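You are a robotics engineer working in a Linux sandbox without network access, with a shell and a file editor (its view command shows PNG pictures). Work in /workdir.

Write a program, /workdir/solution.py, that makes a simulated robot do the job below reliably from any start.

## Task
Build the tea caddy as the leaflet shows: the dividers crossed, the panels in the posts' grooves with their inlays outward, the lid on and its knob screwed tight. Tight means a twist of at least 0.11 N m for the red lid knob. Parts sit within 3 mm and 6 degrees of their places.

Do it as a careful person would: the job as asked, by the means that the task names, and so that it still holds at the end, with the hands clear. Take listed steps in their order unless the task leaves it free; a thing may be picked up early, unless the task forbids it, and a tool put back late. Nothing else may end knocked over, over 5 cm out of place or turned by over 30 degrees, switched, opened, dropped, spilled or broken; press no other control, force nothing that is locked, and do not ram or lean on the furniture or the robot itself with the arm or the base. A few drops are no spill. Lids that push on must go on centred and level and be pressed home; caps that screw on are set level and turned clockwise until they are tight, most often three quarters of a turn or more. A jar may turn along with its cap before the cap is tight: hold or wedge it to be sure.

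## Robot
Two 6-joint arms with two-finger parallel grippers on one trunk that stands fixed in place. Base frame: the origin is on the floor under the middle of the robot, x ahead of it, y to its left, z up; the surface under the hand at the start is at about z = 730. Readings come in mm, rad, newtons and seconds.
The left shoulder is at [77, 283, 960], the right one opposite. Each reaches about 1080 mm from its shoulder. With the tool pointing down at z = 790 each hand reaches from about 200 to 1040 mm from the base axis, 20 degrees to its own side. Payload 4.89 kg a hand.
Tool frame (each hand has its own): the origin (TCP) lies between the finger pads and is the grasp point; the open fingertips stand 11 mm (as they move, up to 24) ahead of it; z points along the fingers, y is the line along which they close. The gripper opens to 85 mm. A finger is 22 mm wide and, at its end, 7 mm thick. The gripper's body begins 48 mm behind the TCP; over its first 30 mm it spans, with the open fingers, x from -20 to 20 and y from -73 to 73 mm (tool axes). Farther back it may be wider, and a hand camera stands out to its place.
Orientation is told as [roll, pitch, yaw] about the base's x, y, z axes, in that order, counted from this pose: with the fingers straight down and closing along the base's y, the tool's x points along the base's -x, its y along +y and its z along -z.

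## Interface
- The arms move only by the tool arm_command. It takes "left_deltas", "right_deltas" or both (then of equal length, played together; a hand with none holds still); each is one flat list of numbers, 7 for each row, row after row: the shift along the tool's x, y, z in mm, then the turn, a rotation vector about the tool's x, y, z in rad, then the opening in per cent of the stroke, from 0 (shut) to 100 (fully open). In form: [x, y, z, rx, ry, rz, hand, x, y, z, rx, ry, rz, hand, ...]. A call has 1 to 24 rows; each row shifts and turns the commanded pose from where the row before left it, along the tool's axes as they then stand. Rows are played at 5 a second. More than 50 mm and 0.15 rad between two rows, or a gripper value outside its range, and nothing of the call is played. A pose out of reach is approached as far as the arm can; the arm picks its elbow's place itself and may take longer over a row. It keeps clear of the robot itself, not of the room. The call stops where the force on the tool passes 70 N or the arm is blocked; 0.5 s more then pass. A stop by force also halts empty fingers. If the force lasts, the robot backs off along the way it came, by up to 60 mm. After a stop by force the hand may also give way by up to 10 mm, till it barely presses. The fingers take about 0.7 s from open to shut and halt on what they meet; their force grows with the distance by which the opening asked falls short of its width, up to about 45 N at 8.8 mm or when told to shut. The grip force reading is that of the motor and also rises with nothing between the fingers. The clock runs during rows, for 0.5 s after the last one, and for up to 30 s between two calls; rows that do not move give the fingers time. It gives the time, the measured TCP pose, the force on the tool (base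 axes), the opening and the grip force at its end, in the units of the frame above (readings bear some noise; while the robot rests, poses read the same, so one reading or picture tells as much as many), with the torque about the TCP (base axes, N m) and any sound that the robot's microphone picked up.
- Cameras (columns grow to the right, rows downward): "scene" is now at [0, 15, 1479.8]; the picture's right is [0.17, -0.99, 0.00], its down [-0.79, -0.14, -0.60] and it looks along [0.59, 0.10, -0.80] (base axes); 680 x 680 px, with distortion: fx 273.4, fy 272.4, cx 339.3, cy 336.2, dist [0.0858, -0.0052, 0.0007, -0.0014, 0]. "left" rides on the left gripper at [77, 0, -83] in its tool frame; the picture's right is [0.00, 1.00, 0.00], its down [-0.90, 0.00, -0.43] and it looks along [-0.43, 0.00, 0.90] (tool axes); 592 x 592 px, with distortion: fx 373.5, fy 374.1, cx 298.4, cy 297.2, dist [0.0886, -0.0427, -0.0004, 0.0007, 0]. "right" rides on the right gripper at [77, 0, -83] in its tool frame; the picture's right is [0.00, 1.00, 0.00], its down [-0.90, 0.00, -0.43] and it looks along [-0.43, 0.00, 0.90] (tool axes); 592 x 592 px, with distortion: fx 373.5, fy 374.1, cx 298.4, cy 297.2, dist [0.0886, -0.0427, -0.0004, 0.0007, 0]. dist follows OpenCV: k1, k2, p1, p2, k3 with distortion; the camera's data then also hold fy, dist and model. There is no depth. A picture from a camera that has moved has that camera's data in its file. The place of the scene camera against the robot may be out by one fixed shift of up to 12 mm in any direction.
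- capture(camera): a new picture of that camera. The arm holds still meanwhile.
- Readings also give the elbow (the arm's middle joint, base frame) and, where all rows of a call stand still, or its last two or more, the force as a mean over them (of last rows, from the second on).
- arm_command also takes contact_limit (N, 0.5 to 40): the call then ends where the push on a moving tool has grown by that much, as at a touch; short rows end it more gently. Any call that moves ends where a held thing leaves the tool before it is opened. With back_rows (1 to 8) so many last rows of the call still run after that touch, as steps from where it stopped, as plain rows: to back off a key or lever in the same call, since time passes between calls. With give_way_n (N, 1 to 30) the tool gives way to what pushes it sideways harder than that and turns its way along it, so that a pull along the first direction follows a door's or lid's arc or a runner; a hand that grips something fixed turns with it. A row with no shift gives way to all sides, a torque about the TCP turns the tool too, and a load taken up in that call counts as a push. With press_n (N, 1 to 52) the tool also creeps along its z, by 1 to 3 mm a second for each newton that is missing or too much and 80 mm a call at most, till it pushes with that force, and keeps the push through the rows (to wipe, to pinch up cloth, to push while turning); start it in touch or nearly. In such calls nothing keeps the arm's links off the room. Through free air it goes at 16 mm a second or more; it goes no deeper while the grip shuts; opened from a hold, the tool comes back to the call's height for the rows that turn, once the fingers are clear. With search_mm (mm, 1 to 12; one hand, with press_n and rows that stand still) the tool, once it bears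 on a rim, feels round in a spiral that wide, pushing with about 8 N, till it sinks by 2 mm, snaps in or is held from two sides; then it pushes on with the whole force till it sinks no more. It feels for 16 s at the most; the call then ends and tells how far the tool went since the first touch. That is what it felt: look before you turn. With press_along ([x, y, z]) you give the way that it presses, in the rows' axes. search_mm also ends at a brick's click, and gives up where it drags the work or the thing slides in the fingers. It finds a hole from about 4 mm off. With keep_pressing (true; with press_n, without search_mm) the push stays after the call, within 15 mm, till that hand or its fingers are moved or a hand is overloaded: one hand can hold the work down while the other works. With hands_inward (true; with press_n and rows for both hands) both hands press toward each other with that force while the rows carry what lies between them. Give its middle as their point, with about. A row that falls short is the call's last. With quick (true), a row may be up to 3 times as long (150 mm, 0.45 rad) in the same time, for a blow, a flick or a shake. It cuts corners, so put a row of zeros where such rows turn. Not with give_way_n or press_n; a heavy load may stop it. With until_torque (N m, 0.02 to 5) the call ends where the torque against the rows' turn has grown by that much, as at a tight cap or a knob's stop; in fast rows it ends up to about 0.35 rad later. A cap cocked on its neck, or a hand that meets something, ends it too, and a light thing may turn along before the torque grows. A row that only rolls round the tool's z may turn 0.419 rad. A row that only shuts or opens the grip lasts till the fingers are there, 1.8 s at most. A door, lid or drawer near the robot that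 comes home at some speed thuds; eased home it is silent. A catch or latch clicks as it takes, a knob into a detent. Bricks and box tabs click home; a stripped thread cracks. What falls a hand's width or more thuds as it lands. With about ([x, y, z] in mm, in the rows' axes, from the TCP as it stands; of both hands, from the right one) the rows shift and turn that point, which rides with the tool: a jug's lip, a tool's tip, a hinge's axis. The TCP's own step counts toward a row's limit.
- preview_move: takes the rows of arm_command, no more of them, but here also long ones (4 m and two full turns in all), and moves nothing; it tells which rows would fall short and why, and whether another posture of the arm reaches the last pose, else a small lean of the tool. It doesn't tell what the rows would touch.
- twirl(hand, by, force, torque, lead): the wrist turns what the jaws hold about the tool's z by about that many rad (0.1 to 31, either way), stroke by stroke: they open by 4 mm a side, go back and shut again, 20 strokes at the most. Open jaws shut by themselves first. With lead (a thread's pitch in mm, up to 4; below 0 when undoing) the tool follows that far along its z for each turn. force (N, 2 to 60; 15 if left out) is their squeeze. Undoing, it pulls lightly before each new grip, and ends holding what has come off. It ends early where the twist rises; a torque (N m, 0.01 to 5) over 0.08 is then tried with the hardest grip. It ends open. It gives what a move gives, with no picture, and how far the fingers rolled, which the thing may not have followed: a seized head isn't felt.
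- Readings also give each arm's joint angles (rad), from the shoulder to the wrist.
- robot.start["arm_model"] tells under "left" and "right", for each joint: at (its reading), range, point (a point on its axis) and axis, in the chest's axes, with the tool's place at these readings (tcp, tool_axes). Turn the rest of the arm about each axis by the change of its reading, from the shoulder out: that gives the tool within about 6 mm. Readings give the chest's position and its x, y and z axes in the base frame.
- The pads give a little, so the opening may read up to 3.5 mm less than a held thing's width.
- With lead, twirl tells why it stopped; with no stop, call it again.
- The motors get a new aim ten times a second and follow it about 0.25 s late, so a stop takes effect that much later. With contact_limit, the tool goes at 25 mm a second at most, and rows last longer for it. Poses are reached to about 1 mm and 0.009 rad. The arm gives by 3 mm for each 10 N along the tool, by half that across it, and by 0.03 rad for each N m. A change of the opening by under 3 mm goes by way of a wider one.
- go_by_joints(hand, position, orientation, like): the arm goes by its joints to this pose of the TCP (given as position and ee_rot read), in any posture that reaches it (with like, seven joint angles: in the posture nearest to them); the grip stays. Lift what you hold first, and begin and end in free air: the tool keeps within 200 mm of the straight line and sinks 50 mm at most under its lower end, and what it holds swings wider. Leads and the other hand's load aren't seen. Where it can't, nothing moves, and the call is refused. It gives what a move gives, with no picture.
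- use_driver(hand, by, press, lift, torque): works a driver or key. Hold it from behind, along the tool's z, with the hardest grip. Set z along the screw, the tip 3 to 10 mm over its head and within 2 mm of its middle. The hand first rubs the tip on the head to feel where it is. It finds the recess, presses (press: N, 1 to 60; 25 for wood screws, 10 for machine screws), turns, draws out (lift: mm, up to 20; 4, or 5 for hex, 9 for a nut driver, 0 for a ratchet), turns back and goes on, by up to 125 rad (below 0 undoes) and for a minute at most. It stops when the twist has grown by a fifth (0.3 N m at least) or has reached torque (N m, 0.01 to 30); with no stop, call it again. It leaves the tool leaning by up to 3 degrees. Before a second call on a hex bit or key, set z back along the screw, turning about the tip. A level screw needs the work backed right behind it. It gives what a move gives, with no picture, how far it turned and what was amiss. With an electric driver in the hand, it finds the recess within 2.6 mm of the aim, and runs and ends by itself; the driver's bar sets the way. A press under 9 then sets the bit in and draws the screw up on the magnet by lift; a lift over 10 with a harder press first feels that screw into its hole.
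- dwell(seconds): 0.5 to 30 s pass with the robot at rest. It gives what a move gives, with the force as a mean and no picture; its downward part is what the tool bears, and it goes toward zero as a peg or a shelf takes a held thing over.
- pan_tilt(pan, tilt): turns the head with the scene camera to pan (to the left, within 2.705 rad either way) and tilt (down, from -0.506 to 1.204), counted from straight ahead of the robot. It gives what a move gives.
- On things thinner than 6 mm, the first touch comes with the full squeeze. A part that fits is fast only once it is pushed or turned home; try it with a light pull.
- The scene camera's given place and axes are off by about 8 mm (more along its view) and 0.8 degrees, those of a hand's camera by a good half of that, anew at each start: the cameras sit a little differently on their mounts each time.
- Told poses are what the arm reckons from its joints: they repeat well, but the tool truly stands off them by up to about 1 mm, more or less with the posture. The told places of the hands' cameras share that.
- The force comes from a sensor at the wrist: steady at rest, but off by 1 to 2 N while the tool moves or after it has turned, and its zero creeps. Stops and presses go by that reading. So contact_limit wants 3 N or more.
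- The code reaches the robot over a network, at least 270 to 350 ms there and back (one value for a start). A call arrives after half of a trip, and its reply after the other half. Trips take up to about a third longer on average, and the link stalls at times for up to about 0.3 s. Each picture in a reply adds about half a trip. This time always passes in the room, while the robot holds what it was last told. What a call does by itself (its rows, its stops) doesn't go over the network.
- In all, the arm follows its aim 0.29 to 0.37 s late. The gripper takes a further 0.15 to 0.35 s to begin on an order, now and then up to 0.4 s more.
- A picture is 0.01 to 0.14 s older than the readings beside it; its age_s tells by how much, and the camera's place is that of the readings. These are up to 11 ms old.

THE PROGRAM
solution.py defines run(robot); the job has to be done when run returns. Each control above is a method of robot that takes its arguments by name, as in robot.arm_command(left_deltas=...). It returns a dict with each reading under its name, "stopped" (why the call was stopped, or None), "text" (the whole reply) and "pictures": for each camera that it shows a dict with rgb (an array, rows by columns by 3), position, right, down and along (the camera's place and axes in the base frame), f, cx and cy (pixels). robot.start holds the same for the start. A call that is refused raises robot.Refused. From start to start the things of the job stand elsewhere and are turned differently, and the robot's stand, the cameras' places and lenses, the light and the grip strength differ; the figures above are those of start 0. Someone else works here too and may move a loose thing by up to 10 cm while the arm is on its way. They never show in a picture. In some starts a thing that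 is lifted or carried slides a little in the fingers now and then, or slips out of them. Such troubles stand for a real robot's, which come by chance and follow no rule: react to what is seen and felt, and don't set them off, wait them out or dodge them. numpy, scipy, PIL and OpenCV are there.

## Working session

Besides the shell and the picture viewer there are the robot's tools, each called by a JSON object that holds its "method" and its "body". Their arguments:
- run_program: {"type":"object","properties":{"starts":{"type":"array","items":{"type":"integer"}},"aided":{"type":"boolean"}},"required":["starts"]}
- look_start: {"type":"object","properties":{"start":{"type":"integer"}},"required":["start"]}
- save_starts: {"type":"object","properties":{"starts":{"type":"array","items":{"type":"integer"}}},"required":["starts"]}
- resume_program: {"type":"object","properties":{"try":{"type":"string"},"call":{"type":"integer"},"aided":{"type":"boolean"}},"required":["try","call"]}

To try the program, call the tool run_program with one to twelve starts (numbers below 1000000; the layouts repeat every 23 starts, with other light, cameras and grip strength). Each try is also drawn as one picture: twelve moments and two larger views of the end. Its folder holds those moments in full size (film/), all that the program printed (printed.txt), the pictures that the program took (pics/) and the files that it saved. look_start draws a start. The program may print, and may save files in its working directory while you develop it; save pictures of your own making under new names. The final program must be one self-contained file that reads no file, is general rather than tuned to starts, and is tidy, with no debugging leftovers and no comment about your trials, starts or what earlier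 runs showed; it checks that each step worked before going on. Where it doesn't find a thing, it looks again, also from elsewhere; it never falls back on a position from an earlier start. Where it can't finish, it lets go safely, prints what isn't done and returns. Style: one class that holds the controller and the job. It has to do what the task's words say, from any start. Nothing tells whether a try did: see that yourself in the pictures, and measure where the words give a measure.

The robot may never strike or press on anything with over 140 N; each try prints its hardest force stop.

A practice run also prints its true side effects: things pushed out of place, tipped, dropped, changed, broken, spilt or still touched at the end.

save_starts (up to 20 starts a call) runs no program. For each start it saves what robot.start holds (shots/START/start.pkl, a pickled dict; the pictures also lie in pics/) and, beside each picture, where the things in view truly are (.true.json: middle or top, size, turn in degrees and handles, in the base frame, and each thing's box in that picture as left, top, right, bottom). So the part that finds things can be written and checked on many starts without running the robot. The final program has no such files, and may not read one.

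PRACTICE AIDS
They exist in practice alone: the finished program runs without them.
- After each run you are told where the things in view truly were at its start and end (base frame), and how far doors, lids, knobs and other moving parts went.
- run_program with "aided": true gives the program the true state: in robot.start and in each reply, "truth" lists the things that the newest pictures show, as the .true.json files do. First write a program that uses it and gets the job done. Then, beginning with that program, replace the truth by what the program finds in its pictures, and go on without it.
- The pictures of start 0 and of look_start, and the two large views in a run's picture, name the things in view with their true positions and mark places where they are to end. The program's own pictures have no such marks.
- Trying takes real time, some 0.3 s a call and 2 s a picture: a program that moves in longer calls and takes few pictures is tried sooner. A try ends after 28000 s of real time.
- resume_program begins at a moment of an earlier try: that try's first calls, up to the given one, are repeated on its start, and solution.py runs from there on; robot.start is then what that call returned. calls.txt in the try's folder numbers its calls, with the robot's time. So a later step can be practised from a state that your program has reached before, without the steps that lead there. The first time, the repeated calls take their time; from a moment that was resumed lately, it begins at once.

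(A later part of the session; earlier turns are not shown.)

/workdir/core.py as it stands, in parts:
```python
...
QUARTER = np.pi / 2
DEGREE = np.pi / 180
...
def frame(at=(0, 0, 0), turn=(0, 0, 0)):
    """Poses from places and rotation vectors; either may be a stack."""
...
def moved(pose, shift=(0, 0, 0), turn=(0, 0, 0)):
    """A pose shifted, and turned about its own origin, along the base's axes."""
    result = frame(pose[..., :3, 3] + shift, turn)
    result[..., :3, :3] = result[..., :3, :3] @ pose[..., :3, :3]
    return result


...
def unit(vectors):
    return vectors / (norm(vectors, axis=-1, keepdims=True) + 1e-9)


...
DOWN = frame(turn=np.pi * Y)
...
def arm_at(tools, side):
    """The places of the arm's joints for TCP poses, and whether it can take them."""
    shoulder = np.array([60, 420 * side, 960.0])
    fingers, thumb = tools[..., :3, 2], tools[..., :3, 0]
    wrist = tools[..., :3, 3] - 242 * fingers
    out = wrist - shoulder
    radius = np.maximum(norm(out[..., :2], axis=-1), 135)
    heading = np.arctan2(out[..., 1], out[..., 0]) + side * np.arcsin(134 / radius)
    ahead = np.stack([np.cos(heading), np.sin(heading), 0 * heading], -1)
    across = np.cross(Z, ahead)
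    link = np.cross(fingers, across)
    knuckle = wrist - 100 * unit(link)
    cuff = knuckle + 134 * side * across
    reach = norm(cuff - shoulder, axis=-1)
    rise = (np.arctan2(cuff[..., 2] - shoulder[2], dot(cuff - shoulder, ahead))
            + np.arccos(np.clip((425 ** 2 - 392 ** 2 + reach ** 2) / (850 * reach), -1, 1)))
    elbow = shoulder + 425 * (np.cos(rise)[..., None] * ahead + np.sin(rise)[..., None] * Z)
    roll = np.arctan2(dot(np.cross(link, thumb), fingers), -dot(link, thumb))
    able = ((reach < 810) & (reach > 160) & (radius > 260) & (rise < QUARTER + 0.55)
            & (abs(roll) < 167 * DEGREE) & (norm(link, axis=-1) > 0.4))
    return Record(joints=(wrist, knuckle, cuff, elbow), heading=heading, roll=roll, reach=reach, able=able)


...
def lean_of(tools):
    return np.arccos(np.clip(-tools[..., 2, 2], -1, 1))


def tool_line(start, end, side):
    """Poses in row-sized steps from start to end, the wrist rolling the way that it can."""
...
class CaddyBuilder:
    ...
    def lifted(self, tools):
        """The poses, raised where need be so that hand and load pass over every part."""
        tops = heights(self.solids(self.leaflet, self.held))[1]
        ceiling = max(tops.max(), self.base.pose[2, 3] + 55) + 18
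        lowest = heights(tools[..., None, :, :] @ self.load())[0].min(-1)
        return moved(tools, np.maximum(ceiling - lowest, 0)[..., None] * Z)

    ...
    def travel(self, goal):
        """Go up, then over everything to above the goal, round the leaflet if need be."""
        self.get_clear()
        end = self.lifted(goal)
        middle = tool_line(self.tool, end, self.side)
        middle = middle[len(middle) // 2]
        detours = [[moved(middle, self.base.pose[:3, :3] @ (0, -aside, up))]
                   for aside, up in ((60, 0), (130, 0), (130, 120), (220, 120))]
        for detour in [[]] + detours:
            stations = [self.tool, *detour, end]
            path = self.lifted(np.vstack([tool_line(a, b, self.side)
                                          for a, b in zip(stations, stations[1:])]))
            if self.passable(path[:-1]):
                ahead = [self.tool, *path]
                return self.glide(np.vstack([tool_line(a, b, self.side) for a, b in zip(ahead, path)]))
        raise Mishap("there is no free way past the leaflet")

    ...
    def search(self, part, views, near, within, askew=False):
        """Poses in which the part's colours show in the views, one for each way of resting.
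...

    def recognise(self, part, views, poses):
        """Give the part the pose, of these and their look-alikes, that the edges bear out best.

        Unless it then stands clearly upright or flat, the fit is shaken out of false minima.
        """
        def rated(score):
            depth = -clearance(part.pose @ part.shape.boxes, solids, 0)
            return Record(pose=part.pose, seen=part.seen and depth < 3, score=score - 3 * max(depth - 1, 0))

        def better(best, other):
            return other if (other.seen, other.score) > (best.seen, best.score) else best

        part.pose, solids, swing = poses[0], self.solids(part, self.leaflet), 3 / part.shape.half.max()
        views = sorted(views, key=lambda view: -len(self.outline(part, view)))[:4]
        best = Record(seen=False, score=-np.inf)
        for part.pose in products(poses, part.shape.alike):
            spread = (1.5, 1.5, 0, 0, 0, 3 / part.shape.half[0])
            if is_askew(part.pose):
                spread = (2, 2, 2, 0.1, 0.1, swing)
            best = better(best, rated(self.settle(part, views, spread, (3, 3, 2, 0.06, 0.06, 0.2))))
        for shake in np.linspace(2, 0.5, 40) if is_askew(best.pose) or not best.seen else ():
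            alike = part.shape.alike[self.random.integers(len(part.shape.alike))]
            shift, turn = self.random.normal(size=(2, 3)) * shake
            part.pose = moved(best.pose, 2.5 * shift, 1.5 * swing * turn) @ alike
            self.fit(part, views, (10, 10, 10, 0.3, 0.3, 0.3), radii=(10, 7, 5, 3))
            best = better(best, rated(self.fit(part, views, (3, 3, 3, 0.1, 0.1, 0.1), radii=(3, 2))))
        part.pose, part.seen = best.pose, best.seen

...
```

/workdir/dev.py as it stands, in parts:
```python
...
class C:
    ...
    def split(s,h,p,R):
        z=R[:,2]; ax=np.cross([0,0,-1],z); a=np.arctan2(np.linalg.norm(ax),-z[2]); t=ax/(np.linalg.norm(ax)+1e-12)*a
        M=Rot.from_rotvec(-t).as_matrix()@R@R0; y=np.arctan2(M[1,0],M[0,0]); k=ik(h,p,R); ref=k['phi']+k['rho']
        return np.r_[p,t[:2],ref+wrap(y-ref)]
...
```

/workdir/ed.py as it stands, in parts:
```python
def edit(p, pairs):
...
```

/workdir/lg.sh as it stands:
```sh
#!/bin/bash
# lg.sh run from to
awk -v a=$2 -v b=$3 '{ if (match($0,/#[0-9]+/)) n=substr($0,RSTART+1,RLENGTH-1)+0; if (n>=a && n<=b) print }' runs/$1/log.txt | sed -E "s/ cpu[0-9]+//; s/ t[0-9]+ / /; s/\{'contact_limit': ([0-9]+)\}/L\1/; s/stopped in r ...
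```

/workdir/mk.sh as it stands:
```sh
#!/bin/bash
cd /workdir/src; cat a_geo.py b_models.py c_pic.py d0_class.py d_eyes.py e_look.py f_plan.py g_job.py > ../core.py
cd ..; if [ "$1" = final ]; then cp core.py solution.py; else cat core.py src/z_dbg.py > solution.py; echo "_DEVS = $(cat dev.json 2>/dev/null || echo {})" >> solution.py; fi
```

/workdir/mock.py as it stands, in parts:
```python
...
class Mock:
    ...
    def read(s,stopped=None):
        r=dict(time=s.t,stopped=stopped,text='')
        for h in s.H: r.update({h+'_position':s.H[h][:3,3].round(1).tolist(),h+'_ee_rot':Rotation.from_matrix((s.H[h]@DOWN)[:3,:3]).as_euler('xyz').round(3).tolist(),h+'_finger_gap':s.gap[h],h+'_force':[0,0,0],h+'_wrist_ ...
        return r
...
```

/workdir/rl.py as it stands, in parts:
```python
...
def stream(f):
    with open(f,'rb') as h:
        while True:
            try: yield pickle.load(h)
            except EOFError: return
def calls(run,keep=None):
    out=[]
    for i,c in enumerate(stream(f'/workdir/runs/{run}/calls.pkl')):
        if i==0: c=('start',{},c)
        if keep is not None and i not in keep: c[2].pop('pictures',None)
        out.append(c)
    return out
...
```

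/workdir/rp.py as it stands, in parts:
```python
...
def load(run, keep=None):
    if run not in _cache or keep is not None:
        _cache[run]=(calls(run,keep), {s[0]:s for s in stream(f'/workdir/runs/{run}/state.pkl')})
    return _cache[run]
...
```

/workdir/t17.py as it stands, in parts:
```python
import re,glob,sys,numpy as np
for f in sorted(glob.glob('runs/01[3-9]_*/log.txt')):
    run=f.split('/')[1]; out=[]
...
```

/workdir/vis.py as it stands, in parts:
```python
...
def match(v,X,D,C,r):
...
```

```bash
cd /workdir; ls runs/016_start53 runs/016_start53/film | head -40; grep -l flatbed runs/*/* 2>/dev/null | head; grep -n -i "block" runs/016_*/log.txt | cut -c1-260 | head -20
```

```text
runs/016_start53:
calls.pkl
calls.txt
film
film.png
fits.pkl
log.txt
pics
printed.txt
solution.py
state.pkl

runs/016_start53/film:
00_0s.png
01_42s.png
02_107s.png
03_151s.png
04_213s.png
05_332s.png
06_466s.png
07_722s.png
08_851s.png
09_1005s.png
10_1238s.png
11_1376s.png
runs/016_start53/log.txt:351:      #561 arm_command stopped in row 8 (right hand): the arm was blocked (forearm on something outside); the commanded pose is now the measured one ['the right forearm leant on something, up to 182 N', 'hardest press of base, trun
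runs/016_start53/log.txt:352:      #561 t1122 cpu92 play 8 {} F [-1.8, -0.6, 2.1] gap 85.0 stopped in row 8 (right hand): the arm was blocked (forearm on somethi tool [-94.78 -58.62  17.51] [ 1.38 11.24 -1.78]
runs/016_start53/log.txt:353:   #561 t1122 cpu92 MISHAP Mishap('stopped in row 8 (right hand): the arm was blocked (forearm on something outside); the commanded pose is now the measured one')
runs/016_start53/log.txt:354:      #562 arm_command stopped in row 2 (right hand): the arm was blocked (forearm on something outside); the commanded pose is now the measured one ['the right forearm leant on something, up to 68 N', 'hardest press of base, trunk
runs/016_start53/log.txt:355:      #562 t1124 cpu92 play 3 {} F [-2.2, -0.8, 2.0] gap 85.0 stopped in row 2 (right hand): the arm was blocked (forearm on somethi tool [-73.09 -60.35  14.69] [ 0.72  2.79 -5.56]
runs/016_start53/log.txt:356:   #562 t1124 cpu92 MISHAP Mishap('stopped in row 2 (right hand): the arm was blocked (forearm on something outside); the commanded pose is now the measured one')
runs/016_start53/log.txt:467:      #668 arm_command stopped in row 8 (right hand): the arm was blocked; the commanded pose is now the measured one ['the right forearm leant on something, up to 368 N', 'hardest press of base, trunk or arm so far: 238 N', 'stops
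runs/016_start53/log.txt:468:      #668 t1329 cpu109 play 8 {} F [0.1, 0.2, -2.0] gap 85.0 stopped in row 8 (right hand): the arm was blocked; the commanded pose tool [-96.22 -56.38  17.7 ] [ 0.87 10.14  7.98]
runs/016_start53/log.txt:469:   #668 t1329 cpu109 MISHAP Mishap('stopped in row 8 (right hand): the arm was blocked; the commanded pose is now the measured one')
runs/016_start53/log.txt:470:      #669 arm_command stopped in row 2 (right hand): the arm was blocked (forearm on something outside); the commanded pose is now the measured one ['the right forearm leant on something, up to 73 N', 'hardest press of base, trunk
runs/016_start53/log.txt:471:      #669 t1330 cpu109 play 4 {} F [-0.2, 0.2, -1.9] gap 85.0 stopped in row 2 (right hand): the arm was blocked (forearm on somethi tool [-118.52  -53.35   21.42] [ 3.39 17.72 14.45]
runs/016_start53/log.txt:472:   #669 t1330 cpu109 MISHAP Mishap('stopped in row 2 (right hand): the arm was blocked (forearm on something outside); the commanded pose is now the measured one')
runs/016_start53/log.txt:473:      #670 arm_command stopped in row 2 (right hand): the arm was blocked; the commanded pose is now the measured one ['the right forearm leant on something, up to 67 N', 'hardest press of base, trunk or arm so far: 238 N', 'stops 
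runs/016_start53/log.txt:474:      #670 t1332 cpu109 play 3 {} F [-1.0, 0.2, -2.1] gap 85.0 stopped in row 2 (right hand): the arm was blocked; the commanded pose tool [-98.39 -61.32  19.68] [ -3.58   1.93 -18.  ]
runs/016_start53/log.txt:475:   #670 t1332 cpu109 MISHAP Mishap('stopped in row 2 (right hand): the arm was blocked; the commanded pose is now the measured one')
```

View /workdir/runs/016_start53/film/10_1238s.png

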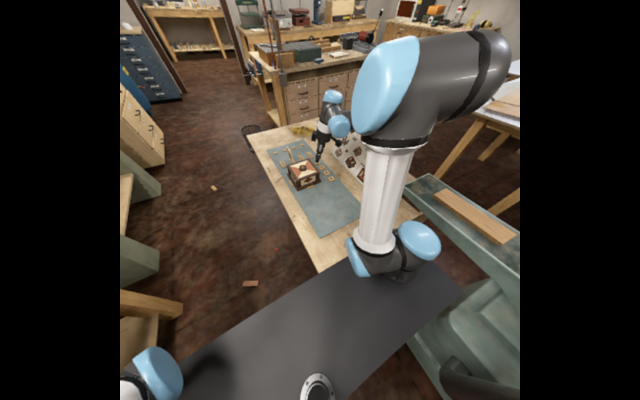

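```bash
cd /workdir; cat > t22.py <<'E'
from rp import *
from core import *
C=calls('016_start53',set())
def tool(r,h='right'): return frame(r[h+'_position'],Rotation.from_euler('xyz',r[h+'_ee_rot']).as_rotvec())@DOWN
def rise(T,side=-1):
    e=arm_at(T,side).joints[3]; return e
for n in (561,668):
    k=n-1
    while 'right_position' not in C[k][2]: k-=1
    T=tool(C[k][2]); rows=np.reshape(C[n][1]['right_deltas'],(-1,7)); print(n,T[:3,3],rise(T),C[k][2]['right_elbow'])
    for r in rows:
        T=T@frame(r[:3],r[3:6]); a=arm_at(T,-1); print('  ',T[:3,3],'lean %.2f'%lean_of(T),'elbow',rise(T),'wrist r %.0f'%norm(a.joints[0][:2]-(60,-420)),a.able)
    print(tool(C[n][2])[:3,3],rise(tool(C[n][2])),C[n][2]['right_elbow'])
E
python3 t22.py; cat runs/016_start53/printed.txt | tail -8
```

```text
561 [ 303.1 -508.8  980.2] [ -65.62 -281.09 1341.51] [-60.1, -276.0, 1341.9]
   [ 292.29 -470.23  975.15] lean 0.18 elbow [-109.78 -254.58 1312.75] wrist r 279 False
   [ 281.49 -431.67  970.1 ] lean 0.11 elbow [-158.16 -243.5  1279.18] wrist r 246 False
   [ 270.68 -393.1   965.05] lean 0.04 elbow [-208.3  -258.39 1247.26] wrist r 222 False
   [ 259.88 -354.53  960.  ] lean 0.03 elbow [-250.86 -310.18 1228.2 ] wrist r 210 False
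   [ 249.07 -315.97  954.95] lean 0.10 elbow [-265.05 -396.36 1232.78] wrist r 211 False
   [ 238.26 -277.4   949.91] lean 0.17 elbow [-233.   -486.1  1260.68] wrist r 226 False
   [ 227.46 -238.83  944.86] lean 0.24 elbow [-165.19 -541.82 1299.23] wrist r 253 False
   [ 216.65 -200.27  939.81] lean 0.31 elbow [ -89.62 -552.54 1335.07] wrist r 287 True
[ 248.5 -307.7  952.6] [-254.35 -422.24 1246.01] [-257.0, -413.8, 1243.1]
668 [ 304.8 -507.4  980. ] [ -61.21 -265.07 1336.74] [-55.8, -261.0, 1337.0]
   [ 293.37 -469.45  974.96] lean 0.18 elbow [-104.19 -232.72 1304.37] wrist r 270 False
   [ 281.95 -431.49  969.92] lean 0.12 elbow [-152.68 -215.2  1265.69] wrist r 235 False
   [ 270.52 -393.54  964.88] lean 0.06 elbow [-206.04 -224.72 1227.8 ] wrist r 210 False
   [ 259.1  -355.58  959.84] lean 0.05 elbow [-256.8  -276.78 1204.44] wrist r 197 False
   [ 247.67 -317.63  954.8 ] lean 0.11 elbow [-280.57 -373.67 1209.98] wrist r 199 False
   [ 236.25 -279.67  949.75] lean 0.17 elbow [-250.77 -479.02 1243.83] wrist r 216 False
   [ 224.82 -241.72  944.71] lean 0.24 elbow [-178.22 -544.79 1289.09] wrist r 244 False
   [ 213.39 -203.77  939.67] lean 0.31 elbow [ -97.26 -558.63 1329.7 ] wrist r 280 True
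[ 251.7 -309.1  952.9] [-262.92 -415.22 1236.27] [-265.8, -406.1, 1232.0]
the knob: the knob slipped out of the fingers
the knob: no knob was in sight
the knob: stopped in row 8 (right hand): the arm was blocked; the commanded pose is now the measured one
the knob: stopped in row 2 (right hand): the arm was blocked (forearm on something outside); the commanded pose is now the measured one
the knob: stopped in row 2 (right hand): the arm was blocked; the commanded pose is now the measured one
the knob: no knob was in sight
SKIP gave up on the knob
Not done: a panel, the knob
```

```bash
cd /workdir; cp -r src src_v4; python3 - <<'E'
from ed import edit
edit('b_models.py',[
("""    able = ((reach < 810) & (reach > 160) & (radius > 260) & (rise < QUARTER + 0.55)
            & (abs(roll) < 167 * DEGREE) & (norm(link, axis=-1) > 0.4))
    return Record(joints=(wrist, knuckle, cuff, elbow), heading=heading, roll=roll, reach=reach, able=able)
""","""    folded = (reach < 160) | (radius < 260) | (rise > QUARTER + 0.55)
    able = ~folded & (reach < 810) & (abs(roll) < 167 * DEGREE) & (norm(link, axis=-1) > 0.4)
    return Record(joints=(wrist, knuckle, cuff, elbow), heading=heading, roll=roll, reach=reach,
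                  outward=unit(out * (1, 1, 0)), folded=folded, able=able)


def unfolded(tools, side):
    \"\"\"The poses, drawn away from the shoulder where the elbow would swing out behind the robot.\"\"\"
    for _ in range(40):
        arm = arm_at(tools, side)
        tools = moved(tools, 5 * arm.outward * arm.folded[..., None])
    return tools
""")])
edit('d0_class.py',[
("""            path = self.lifted(np.vstack([tool_line(a, b, self.side)
                                          for a, b in zip(stations, stations[1:])]))
""","""            path = np.vstack([tool_line(a, b, self.side) for a, b in zip(stations, stations[1:])])
            path = unfolded(self.lifted(path), self.side)
""")])
E
echo '{}' > dev.json; ./mk.sh
cat > t23.py <<'E'
"""collect find cases from the logs"""
from rp import *
from core import *
import glob,re,json
out=[]
for d in sorted(glob.glob('runs/01[3-9]_*')+glob.glob('runs/02*_*')):
    run=d[5:]; lines=open(d+'/log.txt').read().split('\n'); stock={int(m[1]) for l in lines if (m:=re.match(r'#(\d+).* stock',l))}
    R=[(int(m[1]),m[2],l) for l in lines if (m:=re.search(r'#(\d+) .* recognise (\w+)',l)) and int(m[1]) not in stock]
    if not R: continue
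    C=calls(run,set()); St={s[0]:s for s in stream(d+'/state.pkl')}
    mis=[int(m[1]) for l in lines if (m:=re.search(r'#(\d+) .* MISHAP',l))]; picks=[int(m[1]) for l in lines if (m:=re.search(r'#(\d+) .* check ',l))]
    for n,kind,l in R:
        lm=max([m for m in mis if m<n],default=-1); lc=max([m for m in picks if m<n],default=0)
        if lm<lc: continue
        ns=[k for k in range(n+1) if C[k][0]=='capture'][-2:]
        T={(t['name'],tuple(t['centre'])):t for k in ns for t in C[k][2].get('truth') or [] if kind in t['name'] and ('knob' in t['name'])==(kind=='knob')}
        out.append(dict(run=run,ns=ns,kind=kind,truth=[[*t['centre'],t['yaw'],t['tilt']] for t in T.values()],line=re.sub(r' +',' ',l.split('recognise')[1])))
json.dump(out,open('allcases.json','w')); print(len(out))
for i,c in enumerate(out): print(i,c['run'][2:].replace('start',''),c['ns'],c['kind'],re.sub(r'.*seen ','',c['line'])[:70])
E
python3 t23.py
```

```text
146
0 3_24 [354, 356] panel True TRUTH d [ 0.3 0.6 -0. ] yaw -15.0 tilt 0
1 3_27 [330, 332] panel True TRUTH d [-0.4 0.1 0.4] yaw -15.0 tilt 0
2 3_27 [361, 363] panel False TRUTH d [268.3 51.3 -29.4] yaw 45.0 tilt 0
3 3_27 [365, 367] panel False TRUTH d [180.7 75.4 -26.6] yaw 45.0 tilt 0
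4 3_27 [387, 389] panel True TRUTH d [-0.9 0.1 0.4] yaw 152.0 tilt 0
5 3_44 [226, 228] divider True TRUTH d [0.3 0.6 0.3] yaw 120.0 tilt 180
6 4_53 [39, 41] divider True TRUTH d [ 0.2 -0.5 1. ] yaw -180.0 tilt 0
7 4_53 [54, 56] divider True TRUTH d [0.4 0. 0.6] yaw 180.0 tilt 0
8 4_55 [337, 339] panel True TRUTH d [ 0.2 0.4 -0.5] yaw -135.0 tilt 106
9 4_55 [353, 355] panel True TRUTH d [ 0.1 0.1 -0.4] yaw 135.0 tilt 0
10 4_55 [394, 396] panel True TRUTH d [0.6 0.6 0.3] yaw -45.0 tilt 90
11 4_55 [409, 411] panel True TRUTH d [0.3 0.6 0.3] yaw -45.0 tilt 90
12 4_55 [433, 435] panel True TRUTH d [0. 0.8 0.2] yaw 133.0 tilt 90
13 4_55 [448, 450] panel True TRUTH d [ 0.4 -0.1 -0.4] yaw 30.0 tilt 180
14 5_55 [282, 284] panel False TRUTH d [ 33.8 -11.6 6.8] yaw -136.0 tilt 107
15 5_55 [286, 288] panel True TRUTH d [-4. 4.7 -2.7] yaw -136.0 tilt 107
16 5_55 [290, 292] panel True TRUTH d [ 0.5 -0.4 -0.5] yaw -136.0 tilt 107
17 5_55 [380, 382] panel True TRUTH d [0.6 0.4 0.1] yaw -135.0 tilt 90
18 5_55 [395, 397] panel True TRUTH d [ 0.4 -0.1 0.3] yaw 135.0 tilt 90
19 5_55 [419, 421] panel False TRUTH d [-5.6 6.1 -1.1] yaw 136.0 tilt 90
20 5_55 [423, 425] panel False TRUTH d [-0.5 3.9 -3.4] yaw 136.0 tilt 90
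21 5_55 [535, 537] lid True TRUTH d [-0.2 -0.3 -0. ] yaw -21.0 tilt 0
22 5_55 [591, 593] knob False TRUTH d [ 0.8 0.5 -0.1] yaw -129.0 tilt 0
23 5_55 [595, 597] knob False TRUTH d [0.7 0.2 0.2] yaw -129.0 tilt 0
24 5_55 [653, 655] knob True TRUTH d [-0.4 2.5 7. ] yaw -129.0 tilt 0
25 5_55 [660, 662] knob True TRUTH d [-0.2 2.3 6.9] yaw -129.0 tilt 0
26 5_55 [669, 671] knob False TRUTH d [ 4.1 1.3 -18.4] yaw -134.0 tilt 2
27 5_55 [673, 675] knob False TRUTH d [ 6.3 2.3 -16. ] yaw -134.0 tilt 2
28 5_55 [695, 697] knob True TRUTH d [0.4 0.3 0. ] yaw -134.0 tilt 2
29 5_58 [139, 141] divider True TRUTH d [-0.4 -0.4 0.6] yaw -30.0 tilt 180
30 6_50 [43, 45] divider False TRUTH d [ -97. -169.1 -5.7] yaw -135.0 tilt 0
31 6_50 [47, 49] divider False TRUTH d [ -88.7 -186.2 6.8] yaw -135.0 tilt 0
32 6_50 [51, 53] divider True TRUTH d [ 0.5 0.3 -0.1] yaw -135.0 tilt 0
33 6_50 [213, 215] post True TRUTH d [0.2 0.7 0. ] yaw -63.0 tilt 0
34 6_50 [318, 320] panel True TRUTH d [-0. 0.6 -0.5] yaw -136.0 tilt 31
35 6_50 [323, 325] panel True TRUTH d [-0.3 0. -0.1] yaw -136.0 tilt 31
36 6_50 [327, 329] panel True TRUTH d [ 0.2 1. -0.6] yaw -136.0 tilt 31
37 6_50 [342, 344] panel True TRUTH d [-0.1 0.1 0. ] yaw 150.0 tilt 0
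38 6_50 [458, 460] lid False TRUTH d [ 33.6 136.3 -28.7] yaw 45.0 tilt 33
39 6_50 [462, 464] lid False TRUTH d [ 33.3 136.3 -28.8] yaw 45.0 tilt 33
40 6_50 [466, 468] lid False TRUTH d [ 40.1 59.6 -41.5] yaw 45.0 tilt 33
41 6_50 [470, 472] lid True TRUTH d [-0.6 0.3 0.2] yaw 45.0 tilt 33
42 6_50 [474, 476] lid True TRUTH d [-0.3 0.4 0.2] yaw 45.0 tilt 33
43 6_50 [489, 491] lid True TRUTH d [ 0.2 -0.5 -0.1] yaw 0.0 tilt 0
44 6_50 [525, 527] knob True TRUTH d [11.5 36.1 28.2] yaw -169.0 tilt 0
45 6_50 [529, 531] knob True TRUTH d [-0.4 -0.1 -0. ] yaw -169.0 tilt 0
46 6_50 [533, 535] knob True TRUTH d [-0.5 0.1 -0.1] yaw -169.0 tilt 0
47 6_51 [81, 83] divider True TRUTH d [-0.7 0.5 -0.1] yaw -127.0 tilt 90
48 6_51 [85, 87] divider True TRUTH d [-1.1 0.4 0.7] yaw -127.0 tilt 90
49 6_51 [89, 91] divider True TRUTH d [-0.9 0.4 0.1] yaw -127.0 tilt 90
50 6_51 [105, 107] divider True TRUTH d [-0.7 0.5 0.1] yaw -45.0 tilt 180
51 6_51 [346, 348] post True TRUTH d [-0.9 -0.1 -0.4] yaw 51.0 tilt 113
52 6_51 [361, 363] post True TRUTH d [-0.7 -0.2 -0.3] yaw -105.0 tilt 90
53 6_51 [365, 367] post True TRUTH d [-0.7 0.5 -0.3] yaw 122.0 tilt 0
54 6_51 [476, 478] panel True TRUTH d [-0.9 0. 0.3] yaw 45.0 tilt 180
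55 6_51 [480, 482] panel True TRUTH d [-0.7 -0. 0.3] yaw 45.0 tilt 180
56 6_51 [484, 486] panel True TRUTH d [-0.4 0. -0.2] yaw 45.0 tilt 180
57 6_51 [583, 585] knob True TRUTH d [-1.3 0.6 -0.1] yaw -92.0 tilt 0
58 6_51 [588, 590] knob True TRUTH d [-1.3 0.5 0. ] yaw -92.0 tilt 0
59 6_51 [592, 594] knob True TRUTH d [-1.3 0.6 -0.2] yaw -92.0 tilt 0
60 6_53 [76, 78] divider True TRUTH d [ 0.9 -0.1 0.9] yaw -180.0 tilt 0
61 6_53 [232, 234] post True TRUTH d [0.6 0.2 0.9] yaw -88.0 tilt 180
62 6_53 [236, 238] post True TRUTH d [ 0.6 -0.2 0.7] yaw -88.0 tilt 180
63 6_53 [240, 242] post True TRUTH d [ 0.5 -0.2 0.6] yaw -88.0 tilt 180
64 6_53 [244, 246] post True TRUTH d [ 0.6 -0.2 1.1] yaw -49.0 tilt 0
65 6_53 [364, 366] panel True TRUTH d [ 0.7 -0.8 1. ] yaw -170.0 tilt 99
66 6_53 [368, 370] panel True TRUTH d [ 0.6 -0.8 1.1] yaw -170.0 tilt 99
67 6_53 [372, 374] panel True TRUTH d [ 0.6 -0.6 1. ] yaw -170.0 tilt 99
68 6_53 [461, 463] panel True TRUTH d [ 1.2 -1.4 0.3] yaw 89.0 tilt 90
69 6_53 [465, 467] panel True TRUTH d [ 0.6 -1.1 1.3] yaw 89.0 tilt 90
70 6_53 [469, 471] panel True TRUTH d [ 0.9 -1.1 0.8] yaw 89.0 tilt 90
71 6_53 [483, 485] panel False TRUTH d [31.4 9.1 -6.5] yaw 151.0 tilt 66
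72 6_53 [488, 490] panel True TRUTH d [ 15.1 14.1 -35.6] yaw 152.0 tilt 67
73 6_53 [492, 494] panel False TRUTH d [ 34.7 99.7 -32.2] yaw 152.0 tilt 67
74 6_53 [496, 498] panel False TRUTH d [ 4.1 0.6 19.8] yaw 90.0 tilt 90
75 6_53 [500, 502] panel True TRUTH d [ 16.5 -192.7 -25.1] yaw 90.0 tilt 90
76 6_53 [504, 506] panel False TRUTH d [ -0.7 -210.4 -17.2] yaw 90.0 tilt 90
77 6_53 [564, 566] lid True TRUTH d [ 0.7 -0. 0.7] yaw 110.0 tilt 0
78 6_53 [574, 576] lid True TRUTH d [1.1 0.1 0.5] yaw 110.0 tilt 0
79 6_53 [613, 615] knob False TRUTH d [ 4.1 -330.4 741.1] yaw 6.0 tilt 74
80 6_53 [617, 619] knob True TRUTH d [ 201.8 -316.5 769.7] yaw 6.0 tilt 74
81 6_53 [621, 623] knob False TRUTH d [ 202.1 -327. 752.6] yaw 6.0 tilt 74
82 6_53 [625, 627] knob False TRUTH d [ 4.2 -288.2 767.9] yaw 6.0 tilt 74
83 6_53 [629, 631] knob False TRUTH d [ 15.9 -281.8 758.4] yaw 6.0 tilt 74
84 6_55 [43, 45] divider False TRUTH d [-157.6 -223.6 -5.7] yaw -143.0 tilt 6
85 6_55 [47, 49] divider True TRUTH d [-157. -220.3 3.7] yaw -143.0 tilt 6
86 6_55 [51, 53] divider False TRUTH d [-159.3 -222.8 -4. ] yaw -143.0 tilt 6
87 6_55 [55, 57] divider True TRUTH d [-30.8 -23.1 5.4] yaw -143.0 tilt 6
88 6_55 [66, 68] divider True TRUTH d [0.2 0.1 0.1] yaw -136.0 tilt 108
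89 6_55 [82, 84] divider True TRUTH d [ 0.3 -0. -0.2] yaw 135.0 tilt 0
90 6_55 [112, 114] divider True TRUTH d [ 0.4 -0.3 0.2] yaw -162.0 tilt 110
91 6_55 [123, 125] divider True TRUTH d [-0.1 0.3 -0.4] yaw -158.0 tilt 110
92 6_55 [134, 136] divider True TRUTH d [ 0.4 0.7 -0.6] yaw -159.0 tilt 109
93 6_55 [145, 147] divider True TRUTH d [ 0.6 -0.1 -0.6] yaw -155.0 tilt 109
94 6_55 [156, 158] divider True TRUTH d [ 0.4 -0.2 -0.3] yaw -156.0 tilt 110
95 6_55 [179, 181] divider True TRUTH d [-0.2 0.3 0.1] yaw 135.0 tilt 180
96 6_57 [80, 82] divider False TRUTH d [ 57.8 -191.6 -3.8] yaw -180.0 tilt 0
97 6_57 [84, 86] divider True TRUTH d [ 48.7 -191.8 0.4] yaw -180.0 tilt 0
98 6_57 [88, 90] divider True TRUTH d [ 53.4 -190.1 1.9] yaw -180.0 tilt 0
99 6_57 [104, 106] divider True 
100 6_58 [43, 45] divider True TRUTH d [-56.4 -49.1 8.6] yaw -136.0 tilt 4
101 6_58 [47, 49] divider True TRUTH d [-55.4 -46.7 10.6] yaw -136.0 tilt 4
102 6_58 [51, 53] divider True TRUTH d [-56.5 -45.7 9.6] yaw -136.0 tilt 4
103 6_58 [57, 59] divider True TRUTH d [-56.3 -45.8 9.1] yaw -136.0 tilt 4
104 6_58 [63, 65] divider True TRUTH d [-59.1 -41.2 13.3] yaw -136.0 tilt 4
105 6_58 [69, 71] divider True TRUTH d [-59.6 -40.3 14.8] yaw -136.0 tilt 4
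106 6_58 [75, 77] divider True TRUTH d [-59.1 -39.7 15.4] yaw -136.0 tilt 4
107 6_58 [81, 83] divider True TRUTH d [-59.4 -40.5 15.2] yaw -136.0 tilt 4
108 6_58 [87, 89] divider True TRUTH d [-59.6 -40.6 14.9] yaw -136.0 tilt 4
109 6_58 [93, 95] divider True TRUTH d [-59.7 -40.1 15.2] yaw -136.0 tilt 4
110 6_58 [99, 101] divider True TRUTH d [-58.7 -41.7 9.9] yaw -136.0 tilt 4
111 6_58 [105, 107] divider True TRUTH d [-59. -42.2 10. ] yaw -136.0 tilt 4
112 6_58 [111, 113] divider True TRUTH d [-64.4 -44.9 14.2] yaw -136.0 tilt 4
113 6_58 [117, 119] divider True TRUTH d [-63.5 -44.4 14.6] yaw -136.0 tilt 4
114 6_58 [123, 125] divider True TRUTH d [-63.5 -44.5 14.9] yaw -136.0 tilt 4
115 6_58 [129, 131] divider True TRUTH d [-60. -49.5 8.7] yaw -136.0 tilt 4
116 6_58 [135, 137] divider True TRUTH d [-60.5 -49.3 9.2] yaw -136.0 tilt 4
117 6_58 [141, 143] divider True TRUTH d [-60.6 -48.7 9.1] yaw -136.0 tilt 4
118 6_58 [147, 149] divider True TRUTH d [-55.8 -46.5 9. ] yaw -136.0 tilt 4
119 6_58 [154, 156] divider True TRUTH d [-56.1 -46.6 8. ] yaw -136.0 tilt 4
120 6_58 [161, 163] divider True TRUTH d [-58.6 -46.7 8.6] yaw -136.0 tilt 4
121 6_58 [167, 169] divider True TRUTH d [-58.9 -49.6 8.8] yaw -136.0 tilt 4
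122 6_58 [178, 180] divider True TRUTH d [-62.8 -45.4 13.1] yaw -136.0 tilt 4
123 6_58 [184, 186] divider True TRUTH d [-63.8 -44.7 14.6] yaw -136.0 tilt 4
124 6_58 [190, 192] divider True TRUTH d [-60.4 -41. 15. ] yaw -136.0 tilt 4
125 6_58 [197, 199] post True TRUTH d [ 0.3 -0.4 0.8] yaw -25.0 tilt 0
126 6_58 [312, 314] panel True TRUTH d [-0. -0. 0.1] yaw -135.0 tilt 0
127 6_58 [323, 325] panel True TRUTH d [ 0.2 -0. 0.1] yaw -134.0 tilt 0
128 6_58 [334, 336] panel True TRUTH d [ 0.4 -0. 0.3] yaw -134.0 tilt 0
129 6_58 [345, 347] panel True TRUTH d [0.3 0. 0.7] yaw -134.0 tilt 0
130 6_58 [378, 380] panel True TRUTH d [-0.5 -0.9 0.2] yaw -134.0 tilt 0
131 6_58 [389, 391] panel True TRUTH d [-0.7 -0.7 0.8] yaw -134.0 tilt 0
132 6_58 [400, 402] panel True TRUTH d [-0.2 0. 0.5] yaw -134.0 tilt 0
133 6_58 [431, 433] panel True TRUTH d [-0.5 -0.5 0.7] yaw -134.0 tilt 0
134 6_58 [443, 445] panel True TRUTH d [-0.1 -0.8 0.2] yaw -134.0 tilt 0
135 6_58 [455, 457] panel True TRUTH d [-0.3 -0.7 0.6] yaw -134.0 tilt 0
136 6_58 [467, 469] panel True TRUTH d [-0.2 -0.7 0.6] yaw -134.0 tilt 0
137 6_58 [479, 481] panel True TRUTH d [ 0.3 -0.3 0.5] yaw -134.0 tilt 0
138 6_58 [491, 493] panel True TRUTH d [-0.1 -0.6 1.3] yaw -134.0 tilt 0
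139 6_58 [502, 504] panel True TRUTH d [ 0.6 -0.5 0. ] yaw -134.0 tilt 0
140 6_58 [513, 515] panel True TRUTH d [-0.2 -0.4 0. ] yaw -134.0 tilt 0
141 6_58 [524, 526] panel True TRUTH d [-0.1 -0.3 0.2] yaw -134.0 tilt 0
142 6_58 [535, 537] panel True TRUTH d [0.2 0.1 0.3] yaw -134.0 tilt 0
143 6_58 [546, 548] panel True TRUTH d [ 0.1 -0.8 0.7] yaw -134.0 tilt 0
144 6_58 [557, 559] lid True TRUTH d [ 0.3 -0.9 0.8] yaw 31.0 tilt 0
145 6_58 [596, 599] knob True TRUTH d [241.1 138.8 22.4] yaw -129.0 tilt 0
```

```bash
cd /workdir; python3 rl.py 400 4 016_start58:43f,45f,312,314 016_start55:47f,49f,55f,57f 016_start57:84f,86f,104f,106f
```

```text
(no output)
```

View /workdir/m1.png

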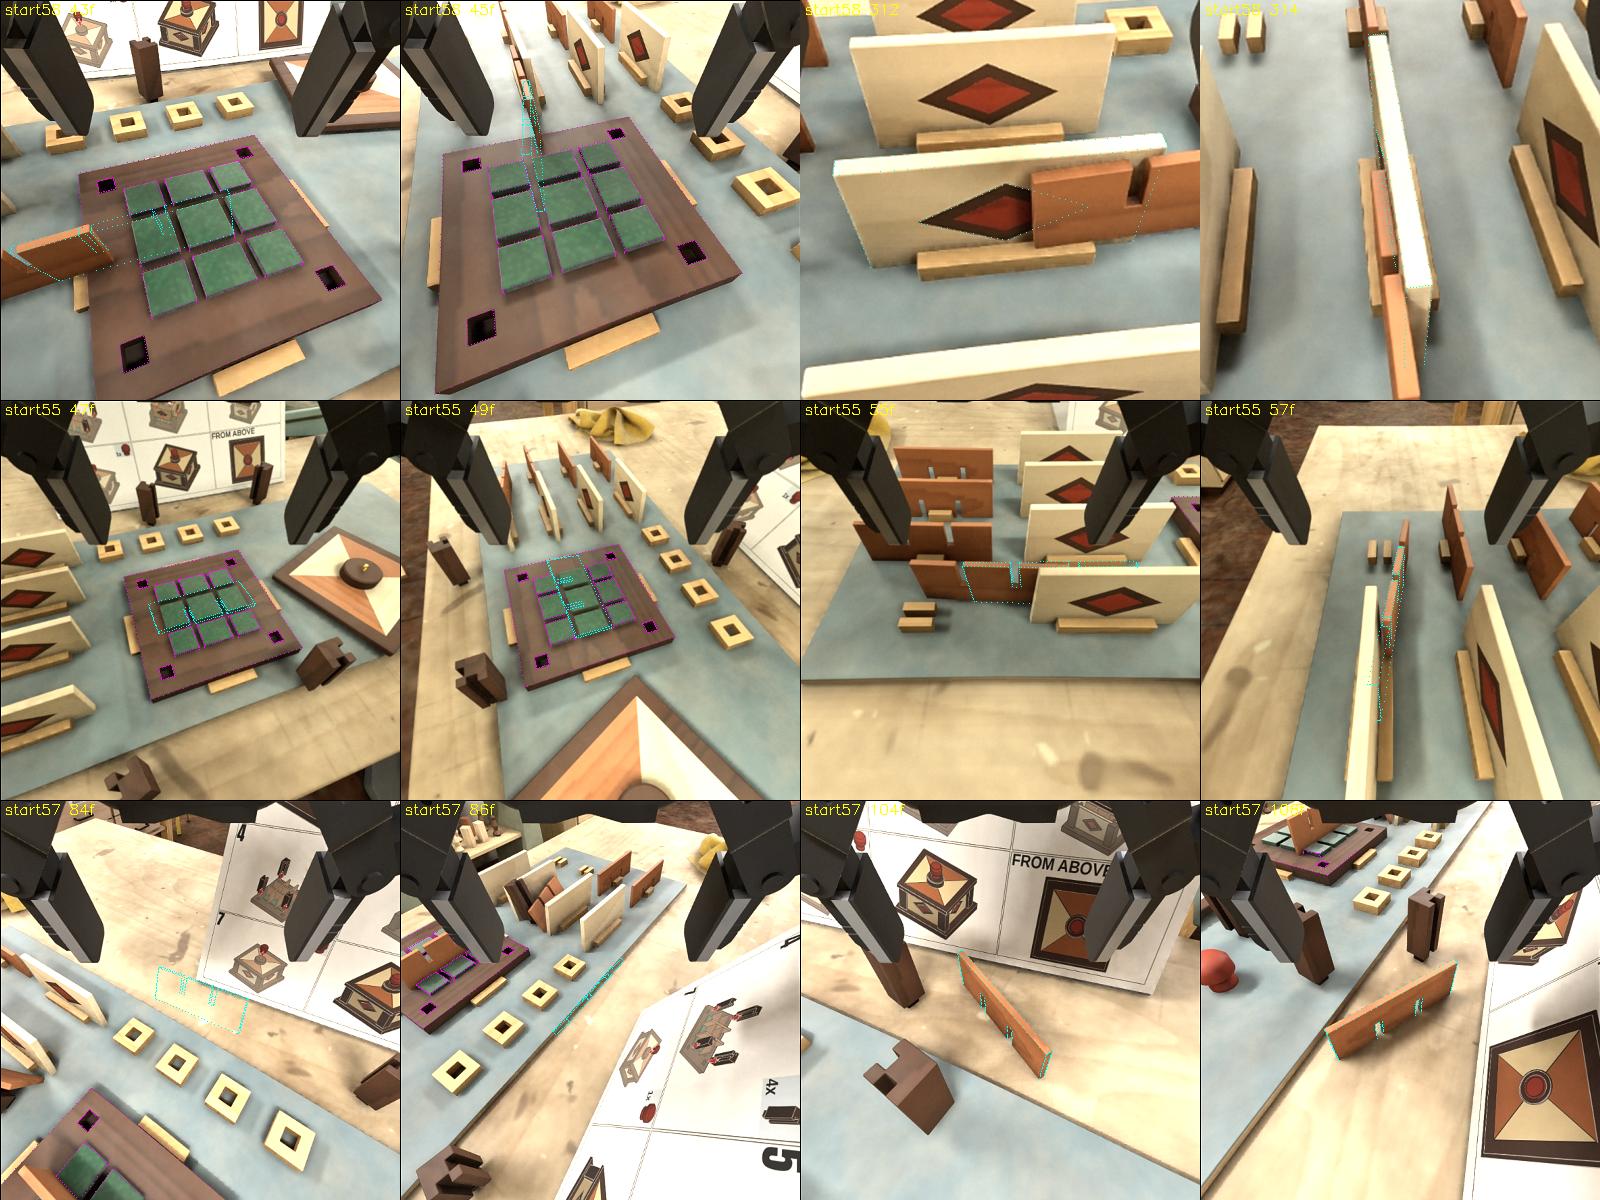

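```bash
cd /workdir; ./lg.sh 016_start55 55 135 210; python3 rl.py 400 4 016_start55:57f,59f,66,68,112,114,116f,123
```

```text
 #57 recognise divider 3 [-232.09 -53.99 14.24] [-0.36 -7.55 -7.8] up [0.13 0. 0.99] seen True TRUTH d [-30.8 -23.1 5.4] yaw -143.0 tilt 6
 #57 pick divider [-324.57 3.07 4.06] [0.09 -0.04 -0.04] final w 5.0 tcp [2. 0. 26.] lean 7>8 roll 37>55 reach 780>611
 #59 track divider [-0.4 -0.11 -0.16] [-0.08 0.03 0.05] seen True n 174 q 0.41 TRUTH d [0.2 0.3 0.] yaw -135.0 tilt 0
 #61 play 11 L7 F [-0.1, 0.9, -0.1] gap 19.2 tool [0.78 -0.57 0.5] [0. -0. 0.]
 #62 gap 4.8
 #64 play 8 {} F [0.4, 0.6, -0.2] gap 0.0 stopped in row 2 (left hand): the held thing left the tool; the comman tool [-319.83 16.18 43.13] [0.11 -0.09 0.09]
 #64 MISHAP Mishap('the divider slipped out of the fingers')
 #68 recognise divider 4 [-325.54 -21.68 -8.01] [-1.13 -144.94 105.93] up [-0. -0.95 -0.3] seen True TRUTH d [0.2 0.1 0.1] yaw -136.0 tilt 108
 #68 pick divider [-232.09 -53.99 14.24] [-0.36 -7.55 -7.8] REST [440. 78. -5.] [0. 0. -89.99] w 5.0 tcp [-30. 0. 26.] lean 8>0 roll 27>-1 reach 752>648
 #70 track divider [-0.1 -0.03 -0.02] [0.34 -0.08 2.53] seen True n 166 q 0.29 TRUTH d [-29.7 -25. 5.3] yaw -140.0 tilt 6
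 #72 play 9 L7 F [0.2, 0.6, 1.0] gap 19.2 tool [0.06 -0.15 0.51] [-0. -0. 0.]
 #73 gap 4.8
 #77 play 29 L7 F [-0.5, 0.4, 1.6] TOUCH4 held [-0.7 0.65 -0.37] [0.41 0.27 -0.15]
 #84 recognise divider 3 [440.92 117.28 -5.32] [-0.14 0.22 -90.19] up [-0. -0. 1.] seen True TRUTH d [0.3 -0. -0.2] yaw 135.0 tilt 0
 #84 pick divider [440.92 117.28 -5.32] [-0.14 0.22 -90.19] final w 5.0 tcp [-0. 0. 26.] lean 0>0 roll -1>53 reach 657>626
 #86 track divider [0.14 -0.04 -0.03] [0.07 0. -0.02] seen True n 160 q 0.39 TRUTH d [0.2 0.1 -0.2] yaw 135.0 tilt 0
 #88 play 12 L7 F [-0.5, -0.4, -0.5] gap 18.8 tool [0.21 0.21 0.1] [0. 0. -0.]
 #89 gap 4.8
 #92 sway [0.03 -0.25 -0.35 -1.5 0.26 -0.14]
 #92 track divider [0.48 -0.01 -0.09] [-0.02 0.09 -0.04] seen True n 140 q 0.40 TRUTH d [-0.1 0.3 -0.2] yaw -135.0 tilt 0
 #93 align 1 [0.13 0.04 75.58] [-0.01 -0.22 -0.01] foot [0.2 0.04] aim [-0. 0.]
 #94 play 14 L7 F [-0.7, -0.2, 1.3] gap 4.8 held [0.48 0.11 10.38] [-0.01 -0.22 -0.01]
 #95 sway [-0.13 0.14 -0.02 -0.03 0.45 0.49]
 #95 track divider [0.43 0.11 -0.11] [-0.03 0.08 -0.11] seen True n 146 q 0.42 TRUTH d [0.7 -0.2 0.6] yaw -135.0 tilt 0
 #97 align 2 [0.11 0.09 7.47] [-0.62 0.19 -0.07] foot [0.04 -0.13] aim [-0. 0.]
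 #98 play 6 L5 F [-0.7, -0.4, -0.2] gap 4.8 held [0.6 -0.1 1.57] [-0.56 0.19 -0.07]
 #99 play 6 L5 F [-0.5, -0.3, 1.4] TOUCH5 held [0.52 -0.02 0.37] [-0.56 -0.09 -0.08]
 #99 seated [0.52 -0.02 0.37] [-0.56 -0.09 -0.08]
 #103 sway [-0.49 -0.19 0.01 -1.39 1.79 0.63]
 #103 track divider [0.3 -0.19 0.02] [0.07 -0.02 -0.05] seen True n 180 q 0.47 TRUTH d [0.3 0.1 0.1] yaw -135.0 tilt 0
 #103 check [0.3 -0.19 0.02] [0.07 -0.02 -0.05] True
#103 == 1 a lower divider
 #103 plan True 3s
 #103 pick divider [-325.54 -21.68 -8.01] [-1.13 -144.94 105.93] REST [320. 118. -13.5] [-52.37 -90.74 90.74] w 40.0 tcp [48. -24. -1.] lean 18>0 roll 29>19 reach 771>690
 #105 track divider [-0.25 0.06 -0.07] [-0.07 -0.09 -0.06] seen True n 203 q 0.43 TRUTH d [0. -0.1 0.1] yaw -136.0 tilt 108
 #107 play 16 L7 F [-1.1, -0.1, 0.6] gap 54.0 tool [0.14 -0.04 0.33] [-0.06 0.04 0.11]
 #109 MISHAP Mishap('the fingers missed the divider')
 #114 recognise divider 4 [-329. -23.35 -6.92] [-31.55 -132.35 92.86] up [-0. -0.94 -0.34] seen True TRUTH d [0.4 -0.3 0.2] yaw -162.0 tilt 110
 #114 pick divider [-329. -23.35 -6.92] [-31.55 -132.35 92.86] REST [320. 118. -13.5] [-52.37 -90.74 90.74] w 40.0 tcp [25. -24. -1.] lean 20>0 roll 2>19 reach 790>670
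 #116 track divider [-0.02 0.2 -0.01] [-0.06 0.06 -0.01] seen True n 222 q 0.42 TRUTH d [0.4 -0.4 0.] yaw -162.0 tilt 110
 #118 play 16 L7 F [0.2, 0.0, 0.1] gap 54.4 tool [0.5 -0.47 0.38] [0.11 0. 0.]
 #120 MISHAP Mishap('the fingers missed the divider')
 #125 recognise divider 4 [-328.38 -23.41 -7.5] [-27.4 -134.06 95.16] up [0. -0.94 -0.33] seen True TRUTH d [-0.1 0.3 -0.4] yaw -158.0 tilt 110
 #125 pick divider [-328.38 -23.41 -7.5] [-27.4 -134.06 95.16] REST [320. 118. -13.5] [-52.37 -90.74 90.74] w 40.0 tcp [25. -24. -1.] lean 19>0 roll 6>19 reach 784>670
 #127 track divider [0.24 0.15 0.06] [-0.05 -0.04 -0.05] seen True n 224 q 0.42 TRUTH d [0.2 0.4 -0.5] yaw -158.0 tilt 110
 #129 play 16 L7 F [-0.9, -0.7, 0.2] gap 54.0 tool [0.13 0.01 0.21] [-0. -0. 0.]
 #130 arm_command stopped in row 1 (left hand): the force on the tool passed its limit at 70 N (the readings are from after the stop); the commanded pose is now the measured one ['stops so far: 1, the hardest a
 #130 play 1 {} F [-1.2, 0.2, 0.4] gap 19.6 stopped in row 1 (left hand): the force on the tool passed its limit a tool [-0.87 -0.52 -3.32] [-0.17 -0. -0.]
 #131 arm_command None ['stops so far: 1, the hardest at 70 N']
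 #131 MISHAP Mishap('the fingers missed the divider')
 #132 arm_command None ['stops so far: 1, the hardest at 70 N']
 #133 arm_command None ['stops so far: 1, the hardest at 70 N']
 #135 arm_command None ['stops so far: 1, the hardest at 70 N']
```

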